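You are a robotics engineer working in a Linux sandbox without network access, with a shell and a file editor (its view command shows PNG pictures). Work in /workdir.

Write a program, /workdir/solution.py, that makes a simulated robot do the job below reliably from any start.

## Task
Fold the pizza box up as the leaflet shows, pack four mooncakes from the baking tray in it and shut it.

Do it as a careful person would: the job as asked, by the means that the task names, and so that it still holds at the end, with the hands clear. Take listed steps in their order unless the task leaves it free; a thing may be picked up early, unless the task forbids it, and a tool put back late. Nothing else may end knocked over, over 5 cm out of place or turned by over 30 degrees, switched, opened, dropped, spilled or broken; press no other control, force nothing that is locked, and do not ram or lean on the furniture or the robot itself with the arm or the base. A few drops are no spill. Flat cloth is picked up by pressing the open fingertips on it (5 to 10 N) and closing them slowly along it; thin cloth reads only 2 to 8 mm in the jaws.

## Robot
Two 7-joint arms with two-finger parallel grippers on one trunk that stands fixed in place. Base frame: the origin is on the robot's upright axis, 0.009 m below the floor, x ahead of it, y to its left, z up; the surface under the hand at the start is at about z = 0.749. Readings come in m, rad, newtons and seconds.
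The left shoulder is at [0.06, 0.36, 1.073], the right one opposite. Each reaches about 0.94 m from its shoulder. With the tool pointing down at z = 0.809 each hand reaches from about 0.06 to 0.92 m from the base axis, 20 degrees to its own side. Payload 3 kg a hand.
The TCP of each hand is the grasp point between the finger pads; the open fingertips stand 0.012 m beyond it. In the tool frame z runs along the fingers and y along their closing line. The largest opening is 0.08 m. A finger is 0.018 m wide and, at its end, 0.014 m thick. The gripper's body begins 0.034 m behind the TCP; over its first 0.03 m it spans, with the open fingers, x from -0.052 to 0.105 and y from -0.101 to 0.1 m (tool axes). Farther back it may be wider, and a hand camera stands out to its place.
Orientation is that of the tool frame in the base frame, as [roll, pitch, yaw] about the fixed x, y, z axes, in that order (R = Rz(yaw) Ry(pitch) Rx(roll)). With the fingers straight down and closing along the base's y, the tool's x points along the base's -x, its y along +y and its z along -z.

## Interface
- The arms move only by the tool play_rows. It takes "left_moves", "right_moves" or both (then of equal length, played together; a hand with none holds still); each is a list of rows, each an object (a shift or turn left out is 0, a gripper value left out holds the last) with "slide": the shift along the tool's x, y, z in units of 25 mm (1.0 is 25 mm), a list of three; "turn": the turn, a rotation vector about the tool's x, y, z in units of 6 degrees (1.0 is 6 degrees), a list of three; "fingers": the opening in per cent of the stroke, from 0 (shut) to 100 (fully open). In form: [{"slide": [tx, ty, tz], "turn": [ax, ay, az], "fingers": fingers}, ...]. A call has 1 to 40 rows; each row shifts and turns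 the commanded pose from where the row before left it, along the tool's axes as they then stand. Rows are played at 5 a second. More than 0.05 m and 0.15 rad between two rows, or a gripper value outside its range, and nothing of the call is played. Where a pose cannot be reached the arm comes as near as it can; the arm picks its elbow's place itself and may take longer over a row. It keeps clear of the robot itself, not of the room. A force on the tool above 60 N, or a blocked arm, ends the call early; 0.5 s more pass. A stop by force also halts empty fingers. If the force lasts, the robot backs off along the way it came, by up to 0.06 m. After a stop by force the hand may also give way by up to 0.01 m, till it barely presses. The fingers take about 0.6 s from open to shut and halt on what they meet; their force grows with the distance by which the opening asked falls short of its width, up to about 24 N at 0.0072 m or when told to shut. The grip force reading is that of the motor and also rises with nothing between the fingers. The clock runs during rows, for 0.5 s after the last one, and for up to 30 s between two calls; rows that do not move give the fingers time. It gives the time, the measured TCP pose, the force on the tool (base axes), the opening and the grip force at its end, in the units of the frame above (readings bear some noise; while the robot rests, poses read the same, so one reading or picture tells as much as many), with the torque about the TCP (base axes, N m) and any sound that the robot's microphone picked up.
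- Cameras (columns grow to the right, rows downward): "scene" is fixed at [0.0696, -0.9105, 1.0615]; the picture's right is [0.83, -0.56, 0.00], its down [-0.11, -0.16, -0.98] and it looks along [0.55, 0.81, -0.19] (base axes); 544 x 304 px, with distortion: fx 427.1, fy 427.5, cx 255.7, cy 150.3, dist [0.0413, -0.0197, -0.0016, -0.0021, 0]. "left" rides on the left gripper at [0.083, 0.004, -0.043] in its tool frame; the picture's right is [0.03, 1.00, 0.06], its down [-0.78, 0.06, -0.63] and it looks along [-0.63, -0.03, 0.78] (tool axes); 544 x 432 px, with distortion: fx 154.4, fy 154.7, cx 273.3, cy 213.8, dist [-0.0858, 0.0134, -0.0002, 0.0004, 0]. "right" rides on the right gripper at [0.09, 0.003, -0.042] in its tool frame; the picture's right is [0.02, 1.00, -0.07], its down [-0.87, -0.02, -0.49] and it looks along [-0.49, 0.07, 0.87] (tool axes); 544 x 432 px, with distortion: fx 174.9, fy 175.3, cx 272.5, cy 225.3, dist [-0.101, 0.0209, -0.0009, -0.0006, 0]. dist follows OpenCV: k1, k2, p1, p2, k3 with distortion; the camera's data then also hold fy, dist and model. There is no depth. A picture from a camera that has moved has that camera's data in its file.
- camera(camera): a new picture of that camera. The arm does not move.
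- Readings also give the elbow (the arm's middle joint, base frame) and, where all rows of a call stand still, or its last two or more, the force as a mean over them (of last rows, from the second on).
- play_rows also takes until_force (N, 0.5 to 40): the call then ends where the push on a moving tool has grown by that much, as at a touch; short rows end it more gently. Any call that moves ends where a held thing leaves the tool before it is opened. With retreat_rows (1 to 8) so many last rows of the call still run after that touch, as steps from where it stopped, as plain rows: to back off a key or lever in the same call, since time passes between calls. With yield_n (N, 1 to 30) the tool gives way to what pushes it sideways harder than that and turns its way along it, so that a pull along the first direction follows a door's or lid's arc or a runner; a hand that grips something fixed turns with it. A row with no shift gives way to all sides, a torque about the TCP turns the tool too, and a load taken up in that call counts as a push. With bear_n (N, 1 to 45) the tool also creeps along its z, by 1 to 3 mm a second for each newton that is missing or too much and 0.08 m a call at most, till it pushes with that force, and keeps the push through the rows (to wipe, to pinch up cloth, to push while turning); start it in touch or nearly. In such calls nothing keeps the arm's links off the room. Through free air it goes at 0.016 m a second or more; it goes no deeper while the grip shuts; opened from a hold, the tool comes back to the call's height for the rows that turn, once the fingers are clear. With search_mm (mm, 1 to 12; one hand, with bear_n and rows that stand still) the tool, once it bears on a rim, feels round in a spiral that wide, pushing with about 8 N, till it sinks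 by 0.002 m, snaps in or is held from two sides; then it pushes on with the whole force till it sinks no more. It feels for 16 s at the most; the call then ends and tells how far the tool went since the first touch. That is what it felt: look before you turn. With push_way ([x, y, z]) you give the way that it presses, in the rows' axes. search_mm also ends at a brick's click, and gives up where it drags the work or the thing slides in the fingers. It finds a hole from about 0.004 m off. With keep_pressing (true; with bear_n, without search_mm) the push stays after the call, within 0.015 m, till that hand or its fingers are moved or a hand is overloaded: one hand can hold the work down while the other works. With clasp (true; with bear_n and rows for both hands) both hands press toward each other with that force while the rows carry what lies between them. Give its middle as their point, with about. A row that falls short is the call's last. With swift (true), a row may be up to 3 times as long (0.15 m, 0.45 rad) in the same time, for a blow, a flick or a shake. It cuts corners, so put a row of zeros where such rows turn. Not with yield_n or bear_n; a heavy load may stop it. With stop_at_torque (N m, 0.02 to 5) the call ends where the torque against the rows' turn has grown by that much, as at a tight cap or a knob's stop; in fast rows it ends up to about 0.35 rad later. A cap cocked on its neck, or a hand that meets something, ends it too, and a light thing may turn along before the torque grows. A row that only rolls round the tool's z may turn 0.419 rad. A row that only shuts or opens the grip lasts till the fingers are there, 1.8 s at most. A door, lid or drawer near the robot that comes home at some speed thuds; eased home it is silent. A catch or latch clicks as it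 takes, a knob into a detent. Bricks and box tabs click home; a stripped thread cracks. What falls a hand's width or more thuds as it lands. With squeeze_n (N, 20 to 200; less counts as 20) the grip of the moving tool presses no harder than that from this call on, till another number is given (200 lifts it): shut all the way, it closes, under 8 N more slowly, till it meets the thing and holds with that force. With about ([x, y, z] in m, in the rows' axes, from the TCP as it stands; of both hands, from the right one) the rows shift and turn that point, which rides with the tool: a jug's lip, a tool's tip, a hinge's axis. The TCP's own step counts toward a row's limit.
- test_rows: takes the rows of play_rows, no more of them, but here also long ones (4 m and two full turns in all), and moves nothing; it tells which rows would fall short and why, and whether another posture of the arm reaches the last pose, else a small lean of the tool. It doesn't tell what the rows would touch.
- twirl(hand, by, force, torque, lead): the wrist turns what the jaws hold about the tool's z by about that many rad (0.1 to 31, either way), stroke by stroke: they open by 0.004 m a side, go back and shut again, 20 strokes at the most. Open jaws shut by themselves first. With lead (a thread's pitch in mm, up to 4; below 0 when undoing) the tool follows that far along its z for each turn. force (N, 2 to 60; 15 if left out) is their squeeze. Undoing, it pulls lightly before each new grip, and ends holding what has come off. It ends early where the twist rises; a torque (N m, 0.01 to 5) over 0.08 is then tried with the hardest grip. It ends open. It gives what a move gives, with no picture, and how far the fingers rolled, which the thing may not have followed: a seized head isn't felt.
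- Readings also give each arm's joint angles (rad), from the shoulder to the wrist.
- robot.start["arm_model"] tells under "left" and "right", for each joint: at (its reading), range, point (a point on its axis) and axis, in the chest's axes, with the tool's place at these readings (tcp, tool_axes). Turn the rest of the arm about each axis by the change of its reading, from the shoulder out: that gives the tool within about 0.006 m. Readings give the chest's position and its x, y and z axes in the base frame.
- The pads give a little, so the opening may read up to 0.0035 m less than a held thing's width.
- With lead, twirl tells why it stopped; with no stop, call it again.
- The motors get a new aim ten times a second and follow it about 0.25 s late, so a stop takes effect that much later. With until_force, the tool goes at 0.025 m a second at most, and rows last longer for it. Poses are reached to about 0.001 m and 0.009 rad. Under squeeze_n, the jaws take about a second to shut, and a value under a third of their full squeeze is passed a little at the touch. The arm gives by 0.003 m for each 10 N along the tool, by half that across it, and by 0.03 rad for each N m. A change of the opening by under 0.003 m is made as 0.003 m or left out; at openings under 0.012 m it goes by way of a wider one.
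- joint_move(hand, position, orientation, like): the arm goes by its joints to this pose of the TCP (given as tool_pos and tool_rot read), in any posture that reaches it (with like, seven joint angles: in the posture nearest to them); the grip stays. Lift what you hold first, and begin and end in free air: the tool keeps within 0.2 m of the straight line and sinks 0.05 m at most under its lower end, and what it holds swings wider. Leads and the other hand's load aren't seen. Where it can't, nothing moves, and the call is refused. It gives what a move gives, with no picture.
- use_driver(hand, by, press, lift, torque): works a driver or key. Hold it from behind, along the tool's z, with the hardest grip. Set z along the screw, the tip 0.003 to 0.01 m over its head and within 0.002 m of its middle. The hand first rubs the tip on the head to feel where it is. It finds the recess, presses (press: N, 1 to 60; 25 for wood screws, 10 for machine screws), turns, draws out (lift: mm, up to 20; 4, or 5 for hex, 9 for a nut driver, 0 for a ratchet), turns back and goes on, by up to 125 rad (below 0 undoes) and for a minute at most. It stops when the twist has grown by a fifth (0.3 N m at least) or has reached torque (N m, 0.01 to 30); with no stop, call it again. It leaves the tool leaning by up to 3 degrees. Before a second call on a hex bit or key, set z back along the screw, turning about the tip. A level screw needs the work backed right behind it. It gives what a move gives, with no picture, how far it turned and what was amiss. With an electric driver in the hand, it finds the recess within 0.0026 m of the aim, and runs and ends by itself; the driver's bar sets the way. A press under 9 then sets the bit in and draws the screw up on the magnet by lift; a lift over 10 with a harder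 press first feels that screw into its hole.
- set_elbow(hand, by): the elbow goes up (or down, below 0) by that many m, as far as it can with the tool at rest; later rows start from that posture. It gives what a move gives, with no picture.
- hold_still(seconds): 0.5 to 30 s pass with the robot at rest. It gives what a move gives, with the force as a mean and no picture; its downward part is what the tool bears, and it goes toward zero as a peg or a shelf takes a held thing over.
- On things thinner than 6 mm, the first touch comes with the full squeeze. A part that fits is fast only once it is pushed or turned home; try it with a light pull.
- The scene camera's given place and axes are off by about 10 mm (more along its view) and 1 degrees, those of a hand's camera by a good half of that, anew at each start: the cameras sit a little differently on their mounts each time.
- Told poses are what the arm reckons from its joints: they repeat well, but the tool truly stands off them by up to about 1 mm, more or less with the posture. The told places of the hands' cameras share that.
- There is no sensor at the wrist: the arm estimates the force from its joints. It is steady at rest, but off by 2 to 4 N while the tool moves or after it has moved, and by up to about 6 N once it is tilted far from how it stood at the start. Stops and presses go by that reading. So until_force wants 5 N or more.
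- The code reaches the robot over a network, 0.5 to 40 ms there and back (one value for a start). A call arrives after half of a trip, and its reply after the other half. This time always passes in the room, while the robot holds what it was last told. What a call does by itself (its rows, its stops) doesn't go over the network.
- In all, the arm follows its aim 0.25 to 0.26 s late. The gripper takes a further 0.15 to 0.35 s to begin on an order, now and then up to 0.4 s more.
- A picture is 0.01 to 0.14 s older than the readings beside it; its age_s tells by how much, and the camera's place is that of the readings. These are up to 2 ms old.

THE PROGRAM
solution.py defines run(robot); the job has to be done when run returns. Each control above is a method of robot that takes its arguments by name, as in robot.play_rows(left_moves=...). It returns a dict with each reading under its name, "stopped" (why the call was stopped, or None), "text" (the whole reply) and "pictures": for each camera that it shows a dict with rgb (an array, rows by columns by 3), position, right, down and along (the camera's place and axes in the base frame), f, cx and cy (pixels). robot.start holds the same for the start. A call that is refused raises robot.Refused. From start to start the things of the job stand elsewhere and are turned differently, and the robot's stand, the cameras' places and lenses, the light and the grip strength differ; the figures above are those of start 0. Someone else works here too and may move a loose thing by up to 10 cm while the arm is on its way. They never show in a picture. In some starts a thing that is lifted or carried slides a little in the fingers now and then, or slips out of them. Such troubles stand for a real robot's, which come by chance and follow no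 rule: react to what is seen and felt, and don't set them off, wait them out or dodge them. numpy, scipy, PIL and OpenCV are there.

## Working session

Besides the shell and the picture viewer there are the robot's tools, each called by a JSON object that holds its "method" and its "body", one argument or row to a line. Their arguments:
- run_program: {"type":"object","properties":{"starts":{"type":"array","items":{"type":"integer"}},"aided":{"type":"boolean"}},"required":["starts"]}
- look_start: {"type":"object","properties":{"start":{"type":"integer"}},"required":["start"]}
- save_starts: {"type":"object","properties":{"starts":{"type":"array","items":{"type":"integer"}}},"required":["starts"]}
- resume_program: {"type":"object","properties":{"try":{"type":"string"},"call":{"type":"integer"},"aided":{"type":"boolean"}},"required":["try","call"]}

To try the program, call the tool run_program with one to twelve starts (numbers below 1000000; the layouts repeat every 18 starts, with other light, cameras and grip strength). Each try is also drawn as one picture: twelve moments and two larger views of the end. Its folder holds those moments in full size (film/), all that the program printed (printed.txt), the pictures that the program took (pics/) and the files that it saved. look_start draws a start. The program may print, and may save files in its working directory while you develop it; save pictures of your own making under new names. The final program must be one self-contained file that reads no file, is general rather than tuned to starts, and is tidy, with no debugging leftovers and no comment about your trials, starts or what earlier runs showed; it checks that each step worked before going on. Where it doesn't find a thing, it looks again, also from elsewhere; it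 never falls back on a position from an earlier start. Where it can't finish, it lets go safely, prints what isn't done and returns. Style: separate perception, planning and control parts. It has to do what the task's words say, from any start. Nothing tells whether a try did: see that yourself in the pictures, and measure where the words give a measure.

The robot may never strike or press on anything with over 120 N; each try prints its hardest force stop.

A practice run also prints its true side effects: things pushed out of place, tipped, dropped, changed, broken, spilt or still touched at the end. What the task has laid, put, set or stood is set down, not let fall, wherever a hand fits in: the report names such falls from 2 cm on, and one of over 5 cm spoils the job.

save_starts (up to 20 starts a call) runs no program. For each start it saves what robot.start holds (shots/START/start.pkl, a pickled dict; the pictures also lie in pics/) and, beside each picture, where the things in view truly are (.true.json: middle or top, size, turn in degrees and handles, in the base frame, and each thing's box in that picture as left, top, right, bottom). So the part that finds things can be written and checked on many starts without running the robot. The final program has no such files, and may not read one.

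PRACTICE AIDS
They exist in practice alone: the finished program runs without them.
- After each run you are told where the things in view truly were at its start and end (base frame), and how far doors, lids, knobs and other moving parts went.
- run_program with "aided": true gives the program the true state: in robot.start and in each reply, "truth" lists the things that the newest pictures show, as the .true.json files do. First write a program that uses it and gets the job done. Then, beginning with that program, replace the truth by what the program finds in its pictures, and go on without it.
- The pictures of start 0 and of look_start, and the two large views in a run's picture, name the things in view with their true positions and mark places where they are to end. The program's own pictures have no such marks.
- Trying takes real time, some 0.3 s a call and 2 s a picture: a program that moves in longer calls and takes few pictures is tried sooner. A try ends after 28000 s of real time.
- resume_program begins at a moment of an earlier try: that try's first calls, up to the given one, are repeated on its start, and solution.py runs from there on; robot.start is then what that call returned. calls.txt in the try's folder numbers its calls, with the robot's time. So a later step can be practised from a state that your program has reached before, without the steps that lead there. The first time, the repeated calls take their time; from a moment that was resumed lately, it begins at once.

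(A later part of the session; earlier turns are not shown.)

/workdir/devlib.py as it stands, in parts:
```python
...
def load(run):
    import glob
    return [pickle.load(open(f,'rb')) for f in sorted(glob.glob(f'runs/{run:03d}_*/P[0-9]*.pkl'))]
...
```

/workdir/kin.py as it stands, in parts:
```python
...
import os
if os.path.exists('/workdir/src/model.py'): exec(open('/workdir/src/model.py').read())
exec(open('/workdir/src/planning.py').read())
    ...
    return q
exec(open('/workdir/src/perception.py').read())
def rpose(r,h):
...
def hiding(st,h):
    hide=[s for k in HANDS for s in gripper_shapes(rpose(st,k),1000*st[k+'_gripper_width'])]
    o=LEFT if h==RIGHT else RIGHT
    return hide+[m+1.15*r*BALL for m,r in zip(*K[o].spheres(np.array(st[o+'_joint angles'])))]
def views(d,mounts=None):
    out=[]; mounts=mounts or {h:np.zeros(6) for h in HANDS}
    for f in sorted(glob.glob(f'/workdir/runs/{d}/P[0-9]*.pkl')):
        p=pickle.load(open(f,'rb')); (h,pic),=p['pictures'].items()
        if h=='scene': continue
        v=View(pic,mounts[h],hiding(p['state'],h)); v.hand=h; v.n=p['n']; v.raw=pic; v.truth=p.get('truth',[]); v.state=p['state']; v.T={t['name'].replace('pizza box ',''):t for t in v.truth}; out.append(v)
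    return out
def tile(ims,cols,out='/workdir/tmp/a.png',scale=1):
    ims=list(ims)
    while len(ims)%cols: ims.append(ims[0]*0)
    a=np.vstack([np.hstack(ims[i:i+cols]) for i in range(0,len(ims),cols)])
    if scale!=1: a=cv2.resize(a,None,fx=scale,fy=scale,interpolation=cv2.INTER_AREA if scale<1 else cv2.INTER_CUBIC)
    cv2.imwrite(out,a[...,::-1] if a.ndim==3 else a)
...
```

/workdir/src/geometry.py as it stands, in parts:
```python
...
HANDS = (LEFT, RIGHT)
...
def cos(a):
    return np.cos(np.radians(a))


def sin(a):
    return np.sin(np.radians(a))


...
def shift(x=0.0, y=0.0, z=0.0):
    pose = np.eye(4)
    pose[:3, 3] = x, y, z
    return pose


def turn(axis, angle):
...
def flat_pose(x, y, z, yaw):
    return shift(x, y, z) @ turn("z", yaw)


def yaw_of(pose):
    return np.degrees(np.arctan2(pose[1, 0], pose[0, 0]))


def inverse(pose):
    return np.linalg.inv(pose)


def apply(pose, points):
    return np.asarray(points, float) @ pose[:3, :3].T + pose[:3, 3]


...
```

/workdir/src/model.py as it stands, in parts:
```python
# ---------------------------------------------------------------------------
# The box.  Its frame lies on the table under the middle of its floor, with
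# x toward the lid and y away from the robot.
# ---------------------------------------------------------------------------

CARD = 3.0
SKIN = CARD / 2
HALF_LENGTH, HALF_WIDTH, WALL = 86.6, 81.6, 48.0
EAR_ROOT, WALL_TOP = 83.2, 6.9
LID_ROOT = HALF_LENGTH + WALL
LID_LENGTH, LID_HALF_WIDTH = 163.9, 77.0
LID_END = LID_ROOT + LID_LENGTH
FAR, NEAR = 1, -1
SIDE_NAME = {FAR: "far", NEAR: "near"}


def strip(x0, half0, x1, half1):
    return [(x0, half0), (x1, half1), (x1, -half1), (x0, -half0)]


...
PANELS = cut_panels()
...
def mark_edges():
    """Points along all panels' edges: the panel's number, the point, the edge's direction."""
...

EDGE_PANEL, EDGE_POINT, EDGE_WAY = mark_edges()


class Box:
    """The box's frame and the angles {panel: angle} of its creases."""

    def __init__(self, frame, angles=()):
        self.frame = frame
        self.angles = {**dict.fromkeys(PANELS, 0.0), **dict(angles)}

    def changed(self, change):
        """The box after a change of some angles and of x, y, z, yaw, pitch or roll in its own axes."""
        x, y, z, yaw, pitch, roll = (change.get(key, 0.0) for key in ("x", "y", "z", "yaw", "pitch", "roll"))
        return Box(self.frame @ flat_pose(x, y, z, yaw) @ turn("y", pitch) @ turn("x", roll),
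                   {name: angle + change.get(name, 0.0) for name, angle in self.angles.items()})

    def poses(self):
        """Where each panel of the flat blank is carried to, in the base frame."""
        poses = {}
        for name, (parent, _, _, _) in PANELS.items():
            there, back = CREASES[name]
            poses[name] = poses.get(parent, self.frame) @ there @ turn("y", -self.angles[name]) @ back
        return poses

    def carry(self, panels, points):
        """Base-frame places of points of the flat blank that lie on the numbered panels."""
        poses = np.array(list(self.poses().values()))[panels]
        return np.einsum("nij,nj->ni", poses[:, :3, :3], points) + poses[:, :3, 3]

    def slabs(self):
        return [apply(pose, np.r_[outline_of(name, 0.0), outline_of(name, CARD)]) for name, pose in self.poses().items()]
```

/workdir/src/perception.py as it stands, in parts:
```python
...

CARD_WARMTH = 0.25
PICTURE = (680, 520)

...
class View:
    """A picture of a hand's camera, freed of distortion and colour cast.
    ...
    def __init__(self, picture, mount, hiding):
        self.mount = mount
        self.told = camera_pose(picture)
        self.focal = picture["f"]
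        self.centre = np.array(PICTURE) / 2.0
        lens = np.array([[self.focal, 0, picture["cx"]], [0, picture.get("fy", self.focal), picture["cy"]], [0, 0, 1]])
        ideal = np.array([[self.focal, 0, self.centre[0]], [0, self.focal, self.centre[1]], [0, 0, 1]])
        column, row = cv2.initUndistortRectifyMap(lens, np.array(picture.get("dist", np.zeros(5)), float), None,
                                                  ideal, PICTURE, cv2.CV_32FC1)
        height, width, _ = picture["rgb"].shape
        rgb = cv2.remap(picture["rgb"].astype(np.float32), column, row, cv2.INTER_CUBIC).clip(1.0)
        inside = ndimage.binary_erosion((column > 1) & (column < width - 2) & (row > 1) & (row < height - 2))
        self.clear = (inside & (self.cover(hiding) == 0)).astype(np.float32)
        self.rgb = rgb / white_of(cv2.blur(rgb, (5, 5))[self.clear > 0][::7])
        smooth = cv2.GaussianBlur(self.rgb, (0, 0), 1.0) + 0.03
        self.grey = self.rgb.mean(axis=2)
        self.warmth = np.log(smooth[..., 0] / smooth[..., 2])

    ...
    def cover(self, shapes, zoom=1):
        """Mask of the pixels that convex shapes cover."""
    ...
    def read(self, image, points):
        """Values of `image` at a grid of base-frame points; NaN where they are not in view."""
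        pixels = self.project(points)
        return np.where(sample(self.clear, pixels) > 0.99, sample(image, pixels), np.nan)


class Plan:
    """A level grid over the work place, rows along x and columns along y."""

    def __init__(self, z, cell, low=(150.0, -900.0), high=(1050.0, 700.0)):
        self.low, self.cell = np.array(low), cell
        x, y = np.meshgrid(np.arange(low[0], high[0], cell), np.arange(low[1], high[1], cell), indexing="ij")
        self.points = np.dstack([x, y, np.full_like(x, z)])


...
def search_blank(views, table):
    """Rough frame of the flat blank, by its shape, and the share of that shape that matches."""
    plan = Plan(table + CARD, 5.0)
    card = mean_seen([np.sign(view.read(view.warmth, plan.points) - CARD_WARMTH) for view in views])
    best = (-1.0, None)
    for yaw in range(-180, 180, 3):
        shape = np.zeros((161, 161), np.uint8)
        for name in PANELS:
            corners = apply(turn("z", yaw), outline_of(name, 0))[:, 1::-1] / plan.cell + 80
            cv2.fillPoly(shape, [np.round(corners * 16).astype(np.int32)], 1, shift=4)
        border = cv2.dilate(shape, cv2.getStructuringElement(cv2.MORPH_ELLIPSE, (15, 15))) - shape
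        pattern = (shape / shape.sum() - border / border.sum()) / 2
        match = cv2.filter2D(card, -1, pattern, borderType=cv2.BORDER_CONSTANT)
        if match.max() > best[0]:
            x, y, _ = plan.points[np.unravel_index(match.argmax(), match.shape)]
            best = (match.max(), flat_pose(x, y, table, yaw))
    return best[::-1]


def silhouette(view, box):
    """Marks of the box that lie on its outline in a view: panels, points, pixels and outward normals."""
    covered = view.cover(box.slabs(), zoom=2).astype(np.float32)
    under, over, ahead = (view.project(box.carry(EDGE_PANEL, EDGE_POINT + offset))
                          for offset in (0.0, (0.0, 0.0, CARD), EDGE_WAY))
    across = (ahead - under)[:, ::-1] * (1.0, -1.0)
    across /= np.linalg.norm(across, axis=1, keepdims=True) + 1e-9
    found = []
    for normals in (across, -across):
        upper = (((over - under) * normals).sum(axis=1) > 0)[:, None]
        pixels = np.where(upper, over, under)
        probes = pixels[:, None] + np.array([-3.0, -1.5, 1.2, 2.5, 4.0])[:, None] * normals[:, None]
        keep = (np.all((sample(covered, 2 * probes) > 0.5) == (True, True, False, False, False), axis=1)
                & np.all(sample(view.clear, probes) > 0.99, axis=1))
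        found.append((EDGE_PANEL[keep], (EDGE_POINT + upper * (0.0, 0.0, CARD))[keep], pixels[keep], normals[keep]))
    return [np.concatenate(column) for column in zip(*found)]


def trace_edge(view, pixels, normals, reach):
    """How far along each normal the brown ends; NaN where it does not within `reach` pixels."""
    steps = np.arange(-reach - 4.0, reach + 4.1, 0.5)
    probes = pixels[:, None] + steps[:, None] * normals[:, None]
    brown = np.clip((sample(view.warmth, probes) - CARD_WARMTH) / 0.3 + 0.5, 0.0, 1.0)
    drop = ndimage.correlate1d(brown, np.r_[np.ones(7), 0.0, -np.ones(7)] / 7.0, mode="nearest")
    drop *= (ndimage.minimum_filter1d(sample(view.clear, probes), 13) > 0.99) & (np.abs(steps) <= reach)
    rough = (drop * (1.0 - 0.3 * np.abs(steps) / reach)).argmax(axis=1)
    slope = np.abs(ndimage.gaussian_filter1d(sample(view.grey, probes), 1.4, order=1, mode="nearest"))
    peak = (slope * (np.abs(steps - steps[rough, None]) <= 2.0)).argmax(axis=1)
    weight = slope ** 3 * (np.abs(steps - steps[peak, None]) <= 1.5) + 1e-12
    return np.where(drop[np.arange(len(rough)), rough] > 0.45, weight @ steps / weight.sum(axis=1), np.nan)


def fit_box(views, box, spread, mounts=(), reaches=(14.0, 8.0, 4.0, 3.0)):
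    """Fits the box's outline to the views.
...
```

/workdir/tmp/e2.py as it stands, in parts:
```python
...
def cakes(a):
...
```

```bash
cd /workdir; python3 - <<'E'
s=open('src/perception.py').read()
s=s.replace('''        lens = np.array([[self.focal, 0, picture["cx"]], [0, picture.get("fy", self.focal), picture["cy"]], [0, 0, 1]])
''','''        lens = np.array([[self.focal, 0, picture["cx"] - 0.5],
                         [0, picture.get("fy", self.focal), picture["cy"] - 0.5], [0, 0, 1]])
''')
open('src/perception.py','w').write(s)
E
cat >> kin.py <<'E'
def surveyed(d,z):
    M={h:np.zeros(6) for h in HANDS}; V=views(d,M)
    box,_,sh=fit_box(V,Box(search_blank(V,z)[0]),dict(x=20,y=20,yaw=5),list(M.values()))
    T={}
    for v in V: T.update(v.T)
    return V,box,T
E
cat > tmp/q.py <<'E'
from kin import *
ims=[];ims2=[]
for s,z in ((0,749.25),(4,733.0),(9,736.3),(15,739.15)):
    V,box,T=surveyed(f'055_start{s}',z); L=T['box leaflet']; print(L['centre'],L['yaw'],L['size'],T['baking tray']['size'])
    F=flat_pose(*np.multiply(L['centre'],1000),L['yaw'])@turn('x',54)
    u,w=np.meshgrid(np.arange(-240,240,1.2),np.arange(200,-200,-1.2)); P=apply(F,np.dstack([u,w,0*u]))
    ims.append(np.nan_to_num(np.dstack([np.nanmedian([v.read(v.rgb[...,c].copy(),P) for v in V],axis=0) for c in range(3)])*200).clip(0,255).astype('uint8'))
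    plan=Plan(z,4.0)
    ims2.append(np.nan_to_num(np.dstack([np.nanmedian([v.read(v.rgb[...,c].copy(),plan.points) for v in V],axis=0) for c in range(3)])*200).clip(0,255).astype('uint8')[::-1,::-1])
cv2.imwrite('tmp/a.png',np.vstack([np.hstack(ims),np.hstack(ims2)])[...,::-1])
E
./q tmp/q.py 2>&1 | grep -v -i warn
```

```text
  ims2.append(np.nan_to_num(np.dstack([np.nanmedian([v.read(v.rgb[...,c].copy(),plan.points) for v in V],axis=0) for c in range(3)])*200).clip(0,255).astype('uint8')[::-1,::-1])
  ims.append(np.nan_to_num(np.dstack([np.nanmedian([v.read(v.rgb[...,c].copy(),P) for v in V],axis=0) for c in range(3)])*200).clip(0,255).astype('uint8'))
[0.809, -0.042, 0.882] -80.0 [0.42, 0.193, 0.265] [0.161, 0.192, 0.012]
[0.837, -0.278, 0.866] -100.0 [0.42, 0.193, 0.265] [0.172, 0.183, 0.011]
[0.82, -0.121, 0.868] -82.0 [0.42, 0.193, 0.265] [0.166, 0.18, 0.012]
[0.832, -0.152, 0.871] -76.0 [0.42, 0.193, 0.265] [0.173, 0.18, 0.012]
```

View /workdir/tmp/a.png

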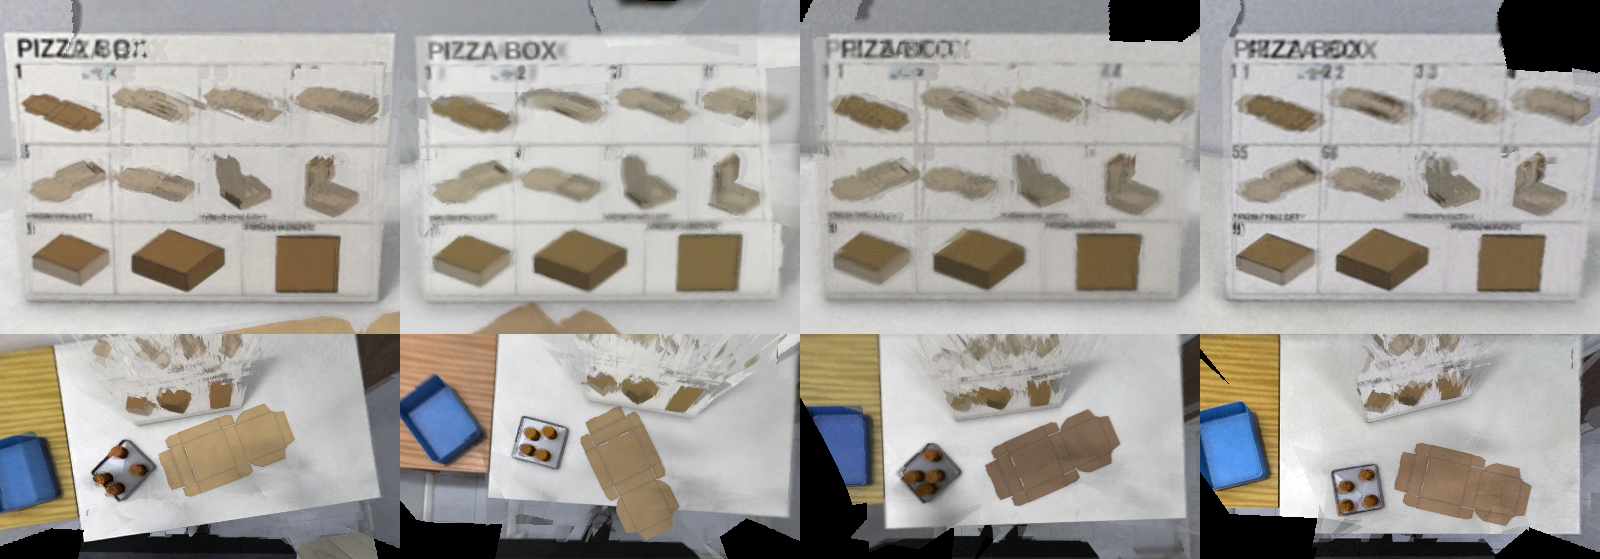

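```bash
cd /workdir; echo 'import warnings; warnings.simplefilter("ignore")' >> kin.py; cat > tmp/q.py <<'E'
from kin import *
ims=[]
for s,z in ((0,749.25),(4,733.0),(9,736.3),(15,739.15)):
    V,box,T=surveyed(f'055_start{s}',z); L=T['box leaflet']
    def F(p): return flat_pose(*np.multiply(L['centre'][:2],1000),z,L['yaw']+p[2])@shift(y=p[0])@turn('x',90-p[1])
    u,w=np.meshgrid(np.arange(-190,190,3.),np.arange(290,10,-3.)); G=np.dstack([u,w,0*u])
    def cost(p):
        P=apply(F(p),G); A=np.array([v.read(v.warmth,P) for v in V]); return np.nanmean(np.abs(A-np.nanmedian(A,axis=0)))
    r=optimize.minimize(cost,[-96,30,0],method='Nelder-Mead',options=dict(initial_simplex=[[-96,30,0],[-90,30,0],[-96,26,0],[-96,30,1]],xatol=.1)); print(r.x)
    u,w=np.meshgrid(np.arange(-240,240,1.2),np.arange(340,-20,-1.2)); P=apply(F(r.x),np.dstack([u,w,0*u]))
    ims.append(np.nan_to_num(np.dstack([np.nanmedian([v.read(v.rgb[...,c].copy(),P) for v in V],axis=0) for c in range(3)])*200).clip(0,255).astype('uint8'))
tile(ims,4)
import json
for s in range(18):
    T={}
    for f in glob.glob(f'shots/{s}/pics/*.true.json'):
        d=json.load(open(f)); T.update({t['name']:t for t in (d if isinstance(d,list) else d['things'])})
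    L=T['box leaflet']; print(s,apply(flat_pose(*np.multiply(L['centre'],1000),L['yaw']),(0,-96,0))[:2].round(),L['yaw']+90,end=' | ')
E
./q tmp/q.py
```

```text
[-99.06  29.96  -0.21]
[-100.33   30.36    0.55]
[-100.28   30.13    0.13]
[-99.52  29.97  -0.18]
0 [714. -59.] 10.0 | 1 [700.  34.] 14.0 | Traceback (most recent call last):
  File "/workdir/tmp/q.py", line 18, in <module>
    L=T['box leaflet']; print(s,apply(flat_pose(*np.multiply(L['centre'],1000),L['yaw']),(0,-96,0))[:2].round(),L['yaw']+90,end=' | ')
      ~^^^^^^^^^^^^^^^
KeyError: 'box leaflet'
```

View /workdir/tmp/a.png

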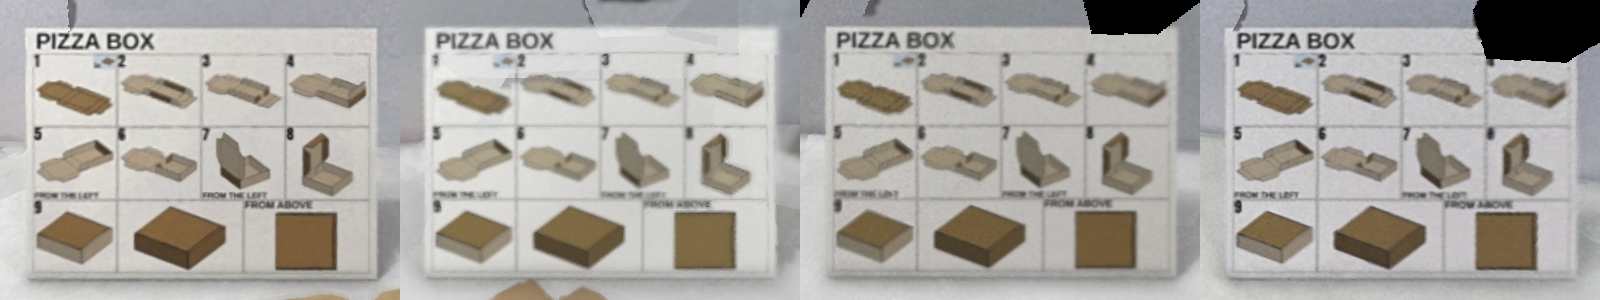

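```bash
cd /workdir; python3 - <<'E'
s=open('src/perception.py').read()
i=s.index('class Plan:'); j=s.index('def silhouette')
s=s[:i]+'''CELL = 4.0
PLAN = np.dstack(np.meshgrid(np.arange(150.0, 1100.0, CELL), np.arange(-1000.0, 700.0, CELL), 0.0, indexing="ij"))


def from_above(views, z, measure):
    """Mean over the views of a measure of their pixels, on the level plan at height z."""
    layers = np.array([view.read(measure(view), PLAN + (0.0, 0.0, z)) for view in views])
    return (np.nansum(layers, axis=0) / (np.isfinite(layers).sum(axis=0) + 0.1)).astype(np.float32)


def warmer_than(level):
    return lambda view: np.clip((view.warmth - level) / 0.1, -1.0, 1.0)


def stencil(shapes, width=0.0):
    """Mask of polygons about the middle of a square of plan cells, grown by `width`."""
    half = int(max(np.abs(shape).max() for shape in shapes) * 1.42 / CELL) + 12
    mask = np.zeros((2 * half + 1, 2 * half + 1), np.uint8)
    for shape in shapes:
        cv2.fillPoly(mask, [np.round((np.array(shape)[:, ::-1] / CELL + half) * 16).astype(np.int32)], 1, shift=4)
    return (ndimage.distance_transform_edt(mask == 0) * CELL <= width).astype(np.float32)


def contrast(inside, whole):
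    """Pattern that scores 1 where `inside` is 1 and the rest of `whole` is -1."""
    return (inside / inside.sum() - (whole - inside) / (whole - inside).sum()) / 2


def best_match(pairs, yaws, z):
    """Frame in which the patterns of (plan, pattern) pairs match best, and their mean score."""
    best = (None, -np.inf)
    for yaw in yaws:
        score = 0.0
        for plan, pattern in pairs:
            spin = cv2.getRotationMatrix2D((len(pattern) // 2,) * 2, float(yaw), 1.0)
            score += cv2.filter2D(plan, -1, cv2.warpAffine(pattern, spin, pattern.shape),
                                  borderType=cv2.BORDER_CONSTANT) / len(pairs)
        if score.max() > best[1]:
            x, y, _ = PLAN[np.unravel_index(score.argmax(), score.shape)]
            best = flat_pose(x, y, z, yaw), score.max()
    return best


def search_blank(views, table):
    shapes = [outline for *_, outline in PANELS.values()]
    brown = from_above(views, table + CARD, warmer_than(Box.warmth))
    return best_match([(brown, contrast(stencil(shapes), stencil(shapes, 32.0)))], range(-180, 180, 3), table)


def search_leaflet(views, table):
    """Frame at the middle of the leaflet's foot, with x to its back, by the rows of its drawings."""
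    pairs = []
    for up, warmth, drawings in LEAFLET_ROWS:
        back = up * sin(LEAFLET_LEAN)
        whole = stencil([[(back, -LEAFLET_HALF), (back, LEAFLET_HALF)]], CELL)
        across = (np.arange(len(whole)) - len(whole) // 2) * CELL
        drawn = np.any([np.abs(across - middle) < half for middle, half in drawings], axis=0)
        pairs.append((from_above(views, table + up * cos(LEAFLET_LEAN), warmer_than(warmth)),
                      contrast(whole * drawn, whole)))
    return best_match(pairs, range(-60, 61, 2), table)


def edges_at(views, z):
    """Gradient on the plan of the steps in brightness that all views see at height z."""
    layers = np.array([view.read(np.log(cv2.blur(view.grey, (2, 2)) + 0.05), PLAN + (0.0, 0.0, z)) for view in views])
    slopes = np.array(np.gradient(layers, axis=(1, 2)))
    slopes /= np.hypot(*slopes) + 0.04
    return (np.nansum(slopes, axis=1) / (np.isfinite(slopes).sum(axis=1) + 0.7)).astype(np.float32)


def search_table_edge(views, table):
    """Frame on the table's near edge, with x across the table."""
    rise = edges_at(views, table)[0]
    rise[PLAN[..., 0] > 620.0] = 0.0
    line = stencil([[(0.0, -450.0), (0.0, 450.0)]])
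    return best_match([(rise, line / line.sum())], np.arange(-25.0, 25.1, 0.5), table)


def search_cakes(views, table, count=4):
    """Rough middles of the likeliest cakes, with their scores."""
    golden = from_above(views, table + CAKE_TOP - 5.0, warmer_than(Cakes.warmth))
    disc = [[(0.0, 0.0)]]
    score = cv2.filter2D(golden, -1, contrast(stencil(disc, 22.0), stencil(disc, 34.0)))
    found = []
    for _ in range(count):
        middle = PLAN[np.unravel_index(score.argmax(), score.shape)]
        found.append((middle[:2], score.max()))
        score[np.linalg.norm(PLAN - middle, axis=2) < 40.0] = -1.0
    return found


def search_tray(views, table, cakes):
    """Frame of the baking tray, by its rim round the cakes."""
    steps = np.hypot(*edges_at(views, table + 8.0))
    distances = np.linalg.norm(PLAN[:, :, None, :2] - cakes, axis=3)
    steps[(distances.min(axis=2) < 30.0) | (distances.max(axis=2) > 230.0)] = 0.0
    inner = [strip(14.0 - TRAY_HALF[0], TRAY_HALF[1] - 14.0, TRAY_HALF[0] - 14.0, TRAY_HALF[1] - 14.0)]
    rim = stencil(inner, 16.0) - stencil(inner, 4.0)
    return best_match([(steps, rim / rim.sum())], range(0, 180, 3), table)


'''+s[j:]
s=s.replace('CARD_WARMTH = 0.25\n','').replace('def trace_edge(view, pixels, normals, reach):','def trace_edge(view, pixels, normals, reach, warmth):').replace('- CARD_WARMTH)','- warmth)').replace('trace_edge(view, pixels, normals, reach)\n','trace_edge(view, pixels, normals, reach, box.warmth)\n')
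s=s.replace('EDGE_PANEL','parts').replace('EDGE_POINT + offset','marks + offset').replace('(0.0, (0.0, 0.0, CARD), EDGE_WAY)','(0.0, box.through, ways)').replace('(EDGE_POINT + upper * (0.0, 0.0, CARD))','(marks + upper * box.through)').replace('    covered = view.cover(box.slabs()','    parts, marks, ways = box.marks\n    covered = view.cover(box.slabs()')
open('src/perception.py','w').write(s)
s=open('src/model.py').read()
s=s.replace('''EDGE_PANEL, EDGE_POINT, EDGE_WAY = mark_edges()


''','').replace('''of its creases."""

''','''of its creases."""

    warmth = 0.25
    marks = mark_edges()
    through = np.array([0.0, 0.0, CARD])

''')
s+='''

# ---------------------------------------------------------------------------
# The other things on the table
# ---------------------------------------------------------------------------

LEAFLET_HALF, LEAFLET_LEAN, LEAFLET_HEIGHT = 210.0, 30.0, 265.0
# For each row of drawings: how far up the sheet it runs, its warmth, and the drawings' middles and half widths.
LEAFLET_ROWS = ((57.0, 0.2, ((150, 43), (24, 54), (-126, 36))),
                (135.0, 0.1, ((165, 32), (48, 38), (-52, 29), (-153, 27))),
                (226.0, 0.1, ((150, 39), (46, 35), (-50, 36), (-157, 40))))
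TRAY_HALF = (84.0, 92.0)
CAKE_RADIUS, CAKE_TOP = 24.0, 26.0


class Cakes:
    warmth = 0.75
'''
open('src/model.py','w').write(s)
E
cat > tmp/q.py <<'E'
from kin import *
import time
ims=[]
def show(V,z,T):
    t=time.time(); L=T.get('box leaflet'); F,sc=search_leaflet(V,z)
    if L: D=inverse(flat_pose(*np.multiply(L['centre'][:2],1000),z,L['yaw']+90)@shift(-99.7))@F; print(s,'leaf',D[:2,3].round(),round(yaw_of(D)),'%.2f'%sc,end=' ')
    E,se=search_table_edge(V,z); C=search_cakes(V,z,5); print('edge %.2f cakes'%se,np.array([c[1] for c in C]),end=' ')
    R,sr=search_tray(V,z,np.array([c[0] for c in C[:4]])); L=T.get('baking tray')
    if L: D=inverse(flat_pose(*np.multiply(L['centre'][:2],1000),z,L['yaw']))@R; print('tray',D[:2,3].round(),round(yaw_of(D)),'%.2f'%sr,end='')
    print(' %.1fs'%(time.time()-t))
    im=np.nan_to_num(np.dstack([np.nanmedian([v.read(v.rgb[...,c].copy(),PLAN+(0,0,z)) for v in V],axis=0) for c in range(3)])*200).clip(0,255).astype('uint8')
    def line(F,pts,c): cv2.polylines(im,[((apply(F,[(*p,0) for p in pts])-PLAN[0,0])[:,1::-1]/CELL).round().astype('int32')],True,c)
    line(F,[(0,-210),(0,210)],(255,0,0)); line(E,[(0,-450),(0,450)],(0,200,0)); line(R,strip(-84,92,84,92),(255,0,255))
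    for c,_ in C[:4]: line(shift(*c),strip(-5,5,5,5),(0,255,255))
    ims.append(im[::-1,::-1])
if __name__=='__main__':
  for s,z in ((0,749.25),(4,733.0),(9,736.3),(15,739.15)):
    V,box,T=surveyed(f'055_start{s}',z); show(V,z,T)
  tile(ims,4)
E
cp tmp/q.py tmp/scene.py; ./q tmp/q.py
```

```text
0 leaf [ 3. -1.] 0 0.70 edge 0.64 cakes [0.7  0.7  0.65 0.58 0.31] tray [ -0. -27.] 89 0.48 2.3s
4 leaf [3. 1.] 0 0.71 edge 0.43 cakes [0.76 0.74 0.74 0.71 0.21] tray [ 1. -8.] 180 0.59 2.4s
9 leaf [ 5. -2.] 0 0.68 edge 0.67 cakes [0.72 0.68 0.65 0.59 0.3 ] tray [ 8. 10.] 179 0.56 2.4s
15 leaf [ 3. -1.] -2 0.72 edge 0.53 cakes [0.76 0.74 0.71 0.7  0.29] tray [ 2. -0.] -1 0.51 2.4s
```

View /workdir/tmp/a.png

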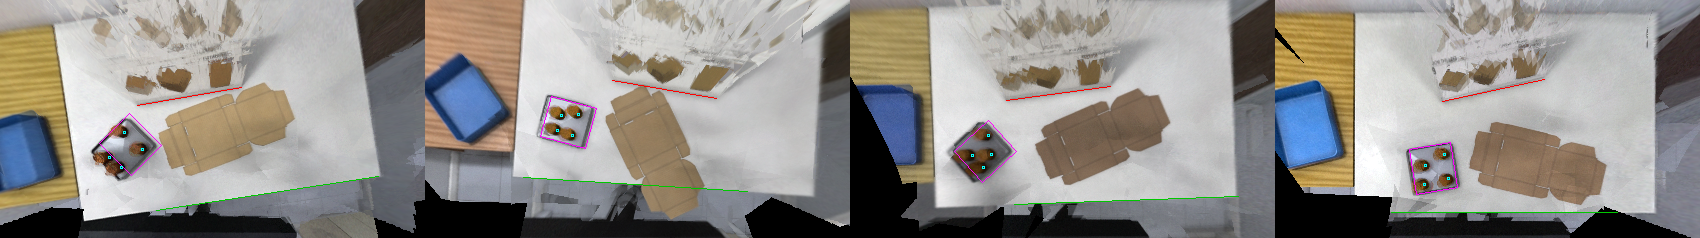

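```bash
cd /workdir; python3 - <<'E'
s=open('src/perception.py').read()
i=s.index('def edges_at'); j=s.index('def search_cakes')
s=s[:i]+'''def search_table_edge(views, table):
    """Frame on the table's near edge, with x across the table, by the step in brightness."""
    layers = [view.read(np.log(cv2.blur(view.grey, (2, 2)) + 0.05), PLAN + (0.0, 0.0, table)) for view in views]
    slopes = np.tanh(np.gradient(layers, axis=1) / 0.06)
    rise = np.nansum(slopes, axis=0) / (np.isfinite(slopes).sum(axis=0) + 0.7) * (PLAN[..., 0] < 620.0)
    line = stencil([[(0.0, -450.0), (0.0, 450.0)]])
    return best_match([(rise.astype(np.float32), line / line.sum())], np.arange(-25.0, 25.1, 0.5), table)


'''+s[j:]
i=s.index('def search_tray'); j=s.index('def silhouette')
s=s[:i]+'''def search_tray(views, table, cakes):
    """Frame of the baking tray, by its dark rim round the cakes."""
    dark = from_above(views, table + 7.0, lambda view: np.clip((0.7 - view.grey) / 0.25, -1.0, 1.0))
    dark[np.linalg.norm(PLAN[..., :2] - np.median(cakes, axis=0), axis=2) > 190.0] = 0.0
    core = [strip(14.0 - TRAY_HALF[0], TRAY_HALF[1] - 14.0, TRAY_HALF[0] - 14.0, TRAY_HALF[1] - 14.0)]
    rim, surround = (stencil(core, width) - stencil(core) for width in (12.0, 24.0))
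    return best_match([(dark, contrast(rim, surround))], range(0, 180, 3), table)


'''+s[j:]
open('src/perception.py','w').write(s)
E
./q tmp/q.py
```

```text
0 leaf [ 3. -1.] 0 0.70 edge 0.79 cakes [0.7  0.7  0.65 0.58 0.31] tray [-3. 16.] 92 0.39 2.2s
4 leaf [3. 1.] 0 0.71 edge 0.54 cakes [0.76 0.74 0.74 0.71 0.21] tray [  0. -21.] 90 0.42 2.4s
9 leaf [ 5. -2.] 0 0.68 edge 0.81 cakes [0.72 0.68 0.65 0.59 0.3 ] tray [-0.  1.] 179 0.43 2.3s
15 leaf [ 3. -1.] -2 0.72 edge 0.64 cakes [0.76 0.74 0.71 0.7  0.29] tray [-3. -8.] -91 0.37 2.3s
```

```bash
cd /workdir; cat > tmp/q2.py <<'E'
from kin import *
ims=[]
for s,z in ((0,749.25),(4,733.0),(9,736.3),(15,739.15)):
    V,box,T=surveyed(f'055_start{s}',z); L=T['baking tray']; F=flat_pose(*np.multiply(L['centre'][:2],1000),z+10,L['yaw'])
    u,w=np.meshgrid(np.arange(-130,130,1.5),np.arange(-130,130,1.5)); P=apply(F,np.dstack([u,w,0*u]))
    for v in [V[i] for i in (0,2,4,6,7,8,9,10)]: ims.append(np.nan_to_num(np.dstack([v.read(v.rgb[...,c].copy(),P) for c in range(3)])*190).clip(0,255).astype('uint8'))
tile(ims,8)
E
./q tmp/q2.py
```

```text
(no output)
```

View /workdir/tmp/a.png

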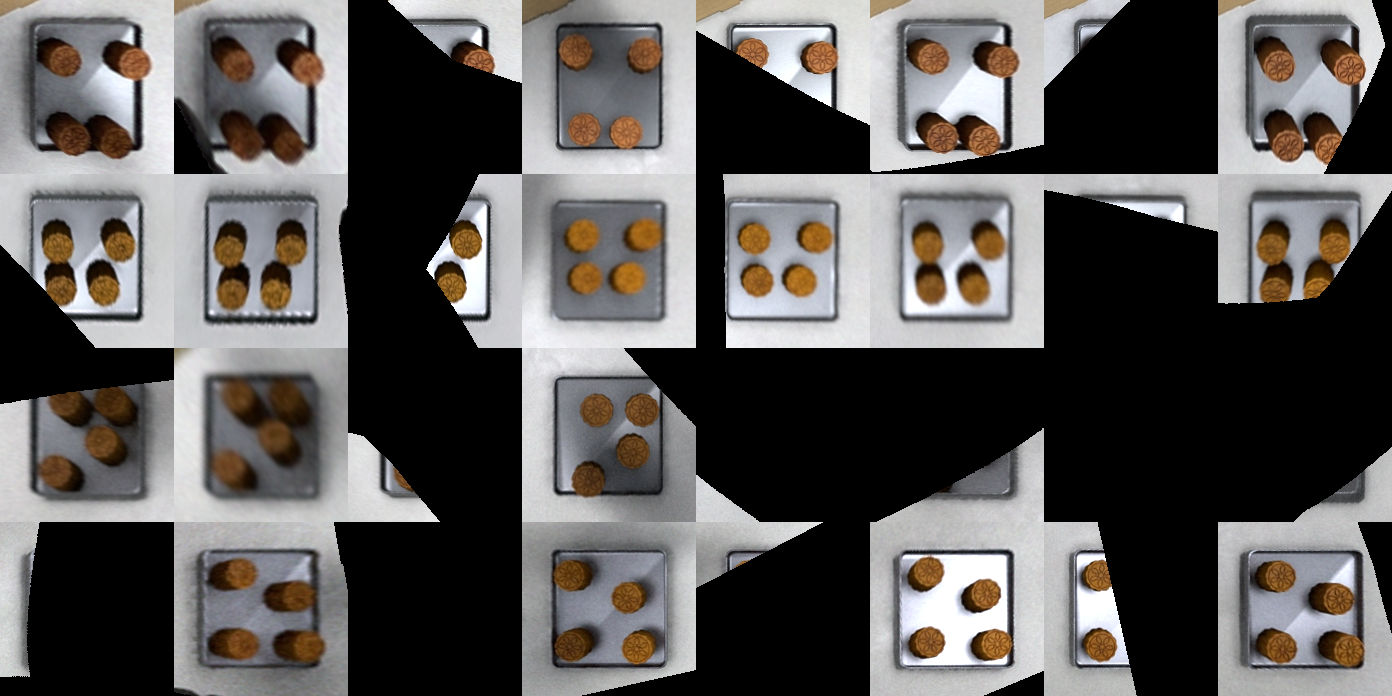

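```bash
cd /workdir; python3 - <<'E'
s=open('src/perception.py').read()
s=s.replace('''    dark = from_above(views, table + 7.0, lambda view: np.clip((0.7 - view.grey) / 0.25, -1.0, 1.0))
''','''    dark = from_above(views, table + 7.0, darker_than_around)
''').replace('''def stencil(''','''def darker_than_around(view):
    return np.clip((0.8 - view.grey / ndimage.maximum_filter(cv2.blur(view.grey, (3, 3)), 15).clip(0.1, 1.1)) / 0.15, -1.0, 1.0)


def stencil(''')
open('src/perception.py','w').write(s)
E
cat > tmp/q.py <<'E'
from kin import *
import json
for s,z in ((0,749.25),(4,733.0),(9,736.3),(15,739.15)):
    V,box,T=surveyed(f'055_start{s}',z); C=search_cakes(V,z)
    R,sr=search_tray(V[6:7],z,np.array([c[0] for c in C[:4]])); L=T.get('baking tray')
    D=inverse(flat_pose(*np.multiply(L['centre'][:2],1000),z,L['yaw']))@R; print('tray',D[:2,3].round(),round(yaw_of(D)),'%.2f'%sr)
for s in range(18):
    st=pickle.load(open(f'shots/{s}/start.pkl','rb')); T={}
    for f in glob.glob(f'shots/{s}/pics/*.true.json'):
        d=json.load(open(f)); T.update({t['name']:t for t in (d if isinstance(d,list) else d['things'])})
    V=[View(st['pictures'][h],np.zeros(6),hiding(st,h)) for h in HANDS]; z=T['pizza box']['foot_top_z'][0]*1000
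    C=search_cakes(V[:1],z,5); R,sr=search_tray(V[:1],z,np.array([c[0] for c in C[:4]])); L=T.get('baking tray'); print(s,np.array([c[1] for c in C])[3:],end=' ')
    if L: D=inverse(flat_pose(*np.multiply(L['centre'][:2],1000),z,L['yaw']))@R; print('tray',D[:2,3].round(),round(yaw_of(D)),'%.2f'%sr,end=' ')
    L=T.get('box leaflet'); F,sc=search_leaflet(V,z)
    if L: D=inverse(flat_pose(*np.multiply(L['centre'][:2],1000),z,L['yaw']+90)@shift(-99.7))@F; print('leaf',D[:2,3].round(),round(yaw_of(D)),end=' ')
    E,se=search_table_edge(V,z); print('%.2f'%sc,F[:2,3],round(yaw_of(F)),'edge %.2f'%se,round(E[0,3]+(E[1,3]+150)*np.tan(np.radians(yaw_of(E)))),round(yaw_of(E)))
    B,_=search_blank(V,z); pickle.dump(dict(z=z,blank=B,leaflet=F,edge=E,tray=R,cakes=[c[0] for c in C[:4]]),open(f'tmp/layout{s}.pkl','wb'))
E
./q tmp/q.py
```

```text
tray [-3. -1.] 2 0.52
tray [3. 1.] 180 0.55
tray [-0.  1.] 179 0.48
tray [ 0. 12.] -88 0.39
0 [0.8  0.29] leaf [ 6. -6.] 0 0.64 [718. -64.] 10 edge 0.09 637 20
1 [0.7 0.2] tray [3. 8.] 179 0.46 leaf [ 4. -6.] -2 0.63 [702.  28.] 12 edge 0.19 600 4
2 [0.7  0.22] tray [-4. 18.] -89 0.45 0.53 [ 710. -304.] 4 edge 0.51 320 -2
3 [0.8  0.19] tray [0. 7.] 179 0.50 0.51 [ 766. -104.] 24 edge 0.58 380 11
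4 [0.74 0.22] tray [ 0. -4.] 180 0.58 leaf [3. 1.] 2 0.59 [ 742. -260.] -8 edge 0.29 370 -3
5 [0.61 0.31] tray [ 9. 22.] -93 0.44 0.51 [866. 112.] -14 edge 0.38 431 11
6 [0.66 0.2 ] 0.52 [ 734. -132.] 0 edge 0.30 353 -10
7 [0.73 0.22] tray [-17.  -5.] -2 0.48 0.49 [762. -64.] 6 edge 0.52 342 2
8 [0.78 0.24] tray [-4.  1.] 180 0.45 0.61 [ 718. -252.] -18 edge 0.40 322 -13
9 [0.77 0.21] tray [5. 7.] 179 0.49 leaf [ 0. -5.] -2 0.57 [ 722. -140.] 6 edge 0.21 539 4
10 [0.6  0.21] 0.52 [ 826. -204.] -10 edge 0.26 347 -12
11 [0.75 0.48] tray [ 5. -9.] -92 0.46 0.60 [ 834. -100.] -16 edge 0.42 410 -12
12 [0.74 0.22] tray [ -1. -18.] -89 0.44 0.50 [ 850. -176.] 0 edge 0.35 375 -2
13 [0.77 0.21] leaf [ 5. -5.] 1 0.68 [ 758. -308.] -20 edge 0.30 346 -14
14 [0.72 0.49] tray [ 7. 24.] -89 0.50 0.45 [858. -84.] -24 edge 0.47 420 -10
15 [0.25 0.24] 0.60 [ 746. -176.] 14 edge 0.22 633 -16
16 [0.62 0.2 ] tray [ -8. -19.] -2 0.42 0.51 [782. -48.] 0 edge 0.45 340 7
17 [0.76 0.3 ] tray [-2. 20.] 90 0.40 0.45 [ 766. -116.] 0 edge 0.19 652 -25
```

```bash
cd /workdir; sed -i 's/rim, surround = (stencil(core, width) - stencil(core) for width in (12.0, 24.0))/rim, surround = (stencil(core, width) - stencil(core, 4.0) for width in (16.0, 40.0))/' src/perception.py; ./q tmp/q.py | grep -o 'tray \[[^]]*\] [-0-9]* [0-9.]*' | tr '\n' ' '
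```

```text
tray [-6. -4.] -1 0.62 tray [3. 1.] 180 0.72 tray [3. 4.] 179 0.57 tray [ 1. -4.] -1 0.48 tray [ 6. 10.] 179 0.61 tray [-6. 15.] -89 0.42 tray [3. 4.] 179 0.69 tray [ 0. -4.] 180 0.64 tray [11. 18.] -90 0.49 tray [-14.  -2.] -2 0.66 tray [-1.  9.] 180 0.63 tray [5. 7.] 179 0.55 tray [4. 4.] -2 0.63 tray [ 1. -9.] -2 0.47 tray [11.  8.] -179 0.52 tray [-10.  -6.] -2 0.57 tray [-5.  3.] -180 0.44 
```

```bash
cd /workdir; tail -5 runs/023_start0/printed.txt | cut -c1-130; echo; head -8 runs/025_start0/printed.txt | cut -c1-130; echo; cut -c1-150 runs/031_start0/printed.txt;  echo; cut -c1-150 runs/032_start0/printed.txt | head -7;  echo; cut -c1-170 runs/033_start0/printed.txt | head -12
```

```text
32 l -10,-98,109 e 0.1,-0.8,0.8 F 2,-4,-2 w0 #-0,15,47 y0 t34 LS33 RS5 FW2 BW10
33 l -10,-75,135 e 0.2,-1.4,0.5 F 4,-5,-3 w0 #-1,24,57 y0 t43 LS42 RS6 FW2 BW14
36 l -9,-128,58 e 0.8,-1.0,1.3 F 0,-2,2 w0 #-0,6,26 y0 t18 LS18 RS2 FW3 BW4 LID2 LW3
37 l -10,-147,62 e -0.2,0.5,1.2 F -0,1,0 w0 #-1,2,12 y0 t8 LS8 FW2 LW2
MARK tilted 37

38 l -50,-114,28 e -0.1,1.2,0.7 F 2,-2,0 w60 #-1,2,12 y0 t8 LS8 FW2 LW2
39 l -50,-96,28 e 0.1,0.9,0.7 F 2,-1,0 w60 #-1,2,12 y0 t8 LS8 FW2 LW2
40 l -50,-83,70 e -0.2,0.4,0.8 F 1,-4,-1 w60 #-0,6,27 y0 t18 LS18 FW2 BW5 LID2 LW2
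41 l -48,-80,71 e 0.2,0.5,0.7 F 2,-2,-0 w60 #-0,6,28 y0 t19 LS19 FW3 BW5 LID2 LW2
43 l -48,-79,71 e 0.2,1.9,0.3 F 3,2,1 w3 #-0,7,30 y0 t21 LS20 RS33 FW3 BW5 LID3 LW2
44 l -48,-88,18 e 0.4,0.8,1.3 F -0,0,3 w3 #-1,2,3 y0 t1 RS62
46 r 11,100,61 e 0.8,-0.6,0.0 F -0,-0,-1 w80 #-1,1,2 y0 t1 LS10 RS63
48 r posture [-0.75, 0.83, 1.06, 2.11, -1.02, 0.86, -0.71] sw 40 lag [-0.2  0.3 -0.1]

61 l -19,-59,21 e 1.2,-4.7,11.0 F -10,-19,26 w0 #2,4,1 y-1 t0 LS91 RS142 RFE-7 RBE-7
63 l -20,-123,36 e -0.1,1.0,0.8 F -0,2,0 w0 #0,1,1 y0 t0 LS90 RS86 RFE-17 RBE-17
MARK sides 63
65 l -87,-47,29 e 0.1,1.0,1.2 F -3,0,1 w0 #1,1,1 y0 t0 LS90 RS91 RFE105 RBE-17
72 l -125,78,80 e 0.0,0.0,0.7 F 0,0,-0 w0 #1,-0,1 y0 t0 LS89 RS86 LFE50 RFE51 RBE-17
MARK ears 72
77 l -147,35,63 e 0.4,0.5,0.7 F 0,-1,-1 w51 #2,1,29 y0 t14 LS54 RS84 LFE50 RFE51 FW10 WT5 IW4 RBE~-17
78 l -146,35,63 e 1.2,0.2,0.7 F 4,1,1 w3 #1,2,27 y0 t15 LS53 RS78 LFE50 RFE51 FW14 WT17 IW23 RBE~-17 BW3
79 l -134,40,51 e 0.0,0.2,1.1 F -0,-0,1 w3 #1,-2,4 y0 t1 LS67 RS71 LFE59 RFE62 FW36 WT11 IW14 RBE~-17
80 l -83,41,71 e 0.1,0.6,1.3 F -3,-1,-0 w3 #2,-1,3 y0 t1 LS67 RS71 LFE88 RFE89 FW87 WT5 IW7 RBE~-17
85 l -154,40,93 e 0.4,-0.1,0.6 F 1,-1,0 w44 #0,-0,1 y0 t0 LS90 RS73 LFE86 RFE69 FW41 WT5 IW8 RBE~-17
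MARK up 85
88 l -104,10,76 e -0.3,0.3,1.3 F -3,-1,-1 w43 #1,-1,2 y0 t0 LS90 RS71 LFE90 RFE91 FW89 WT9 IW12 RBE~-17
89 l -89,10,73 e -1.2,0.2,1.3 F -5,-0,0 w43 #1,-1,2 y1 t0 LS89 RS73 LFE90 RFE97 FW91 WT22 IW22 RBE~-17
90 l -80,11,68 e -0.5,0.6,1.9 F -6,-0,2 w43 #2,-1,1 y1 t0 LS89 RS77 LFE90 RFE101 FW91 WT40 IW23 RBE~-17
91 l -75,11,64 e -0.4,1.1,2.5 F -5,2,5 w43 #2,-1,1 y1 t0 LS89 RS81 LFE90 RFE102 FW91 WT53 IW23 RBE-14
92 l -69,11,59 e -0.3,1.1,3.1 F -4,0,3 w43 #2,-1,1 y1 t0 LS89 RS84 LFE90 RFE100 FW91 WT60 IW24 RBE-14
93 l -69,11,55 e 0.5,1.2,2.4 F -3,1,4 w43 #2,-1,1 y1 t0 LS89 RS84 LFE90 RFE100 FW91 WT64 IW24 RBE-14
94 l -68,11,54 e 0.6,1.4,3.5 F -2,-1,4 w43 #2,-1,1 y1 t0 LS89 RS85 LFE90 RFE99 FW91 WT67 IW24 RBE-14
95 l -68,11,48 e 0.5,1.1,3.4 F -1,0,5 w44 #2,-1,1 y1 t0 LS89 RS87 LFE90 RFE96 FW90 WT74 IW23 RBE-14
96 l -68,11,42 e 0.8,1.2,3.7 F -1,0,5 w44 #2,-1,1 y1 t0 LS89 RS89 LFE90 RFE94 FW90 WT86 IW22 RBE-14
MARK level 98

100 l -70,11,36 e 1.6,1.0,3.9 F 1,-0,5 w44 #2,-1,1 y1 t0 LS90 RS90 LFE90 RFE93 FW90 WT94 IW23 RBE-14
101 l -73,11,34 e 1.8,0.8,4.1 F 1,-1,6 w30 #1,-1,1 y0 t0 LS90 RS90 LFE90 RFE90 FW88 WT97 IW31 RBE-14
102 l -74,11,25 e 2.4,1.3,5.2 F 0,-0,8 w28 #1,-1,1 y0 t0 LS90 RS90 LFE90 RFE90 FW88 WT98 IW46 RBE-14
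103 l -76,11,14 e 2.2,0.8,3.6 F 3,0,5 w28 #1,-1,1 y0 t0 LS90 RS90 LFE90 RFE90 FW89 WT97 IW60 RBE-14
104 l -79,11,13 e 2.6,1.4,3.1 F 6,2,2 w29 #-0,1,1 y0 t0 LS90 RS90 LFE90 RFE90 FW89 WT97 IW62 RBE-14
107 l -80,11,14 e 2.1,1.1,3.5 F 1,1,4 w19 #-2,-0,2 y0 t0 LS90 RS90 LFE90 RFE90 FW90 WT82 IW82 RBE-14
MARK click 109

111 l -80,11,14 e 0.4,0.7,1.4 F 0,1,2 w16 #-1,-0,2 y0 t0 LS90 RS90 LFE90 RFE90 FW90 WT75 IW94 RBE~-14
112 l -82,10,14 e 0.6,0.4,0.4 F 2,-1,-0 w10 #1,-1,1 y0 t0 LS90 RS90 LFE90 RFE90 FW90 WT71 IW109 RBE~-14
113 l -81,10,14 e 0.7,0.4,0.2 F 3,1,-1 w10 #0,-0,1 y0 t0 LS90 RS90 LFE90 RFE90 FW90 WT71 IW109 RBE~-14
114 l -81,10,14 e 1.0,0.5,0.1 F 3,1,-1 w11 #0,-0,1 y0 t0 LS89 RS90 LFE90 RFE90 FW90 WT70 IW110 RBE~-14
115 l -81,11,15 e 1.2,0.5,-0.0 F 4,-0,-1 w12 #0,-0,1 y0 t0 LS89 RS90 LFE90 RFE90 FW90 WT70 IW110 RBE~-14
116 l -82,11,14 e 0.3,0.7,0.3 F 2,0,-1 w10 #0,-0,1 y0 t0 LS90 RS90 LFE90 RFE90 FW90 WT79 IW102 RBE~-14
117 l -82,11,14 e -0.2,1.1,0.7 F -3,-1,0 w10 #1,0,1 y0 t0 LS90 RS90 LFE90 RFE90 FW90 WT81 IW100 RBE~-14 heard: click, click
118 l -82,11,15 e -0.4,0.6,1.4 F -5,-1,0 w10 #1,0,2 y0 t0 LS90 RS90 LFE90 RFE90 FW90 WT81 IW99 RBE~-14
119 l -82,11,14 e 0.4,0.6,0.7 F 0,-0,-0 w10 #1,-1,1 y0 t0 LS90 RS90 LFE90 RFE90 FW90 WT81 IW100 RBE~-14
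MARK click 121
122 l -82,11,14 e 0.3,0.6,0.8 F -0,-0,0 w40 #1,0,1 y0 t0 LS90 RS90 LFE90 RFE90 FW90 WT81 IW98 RBE~-14
MARK free 124
```

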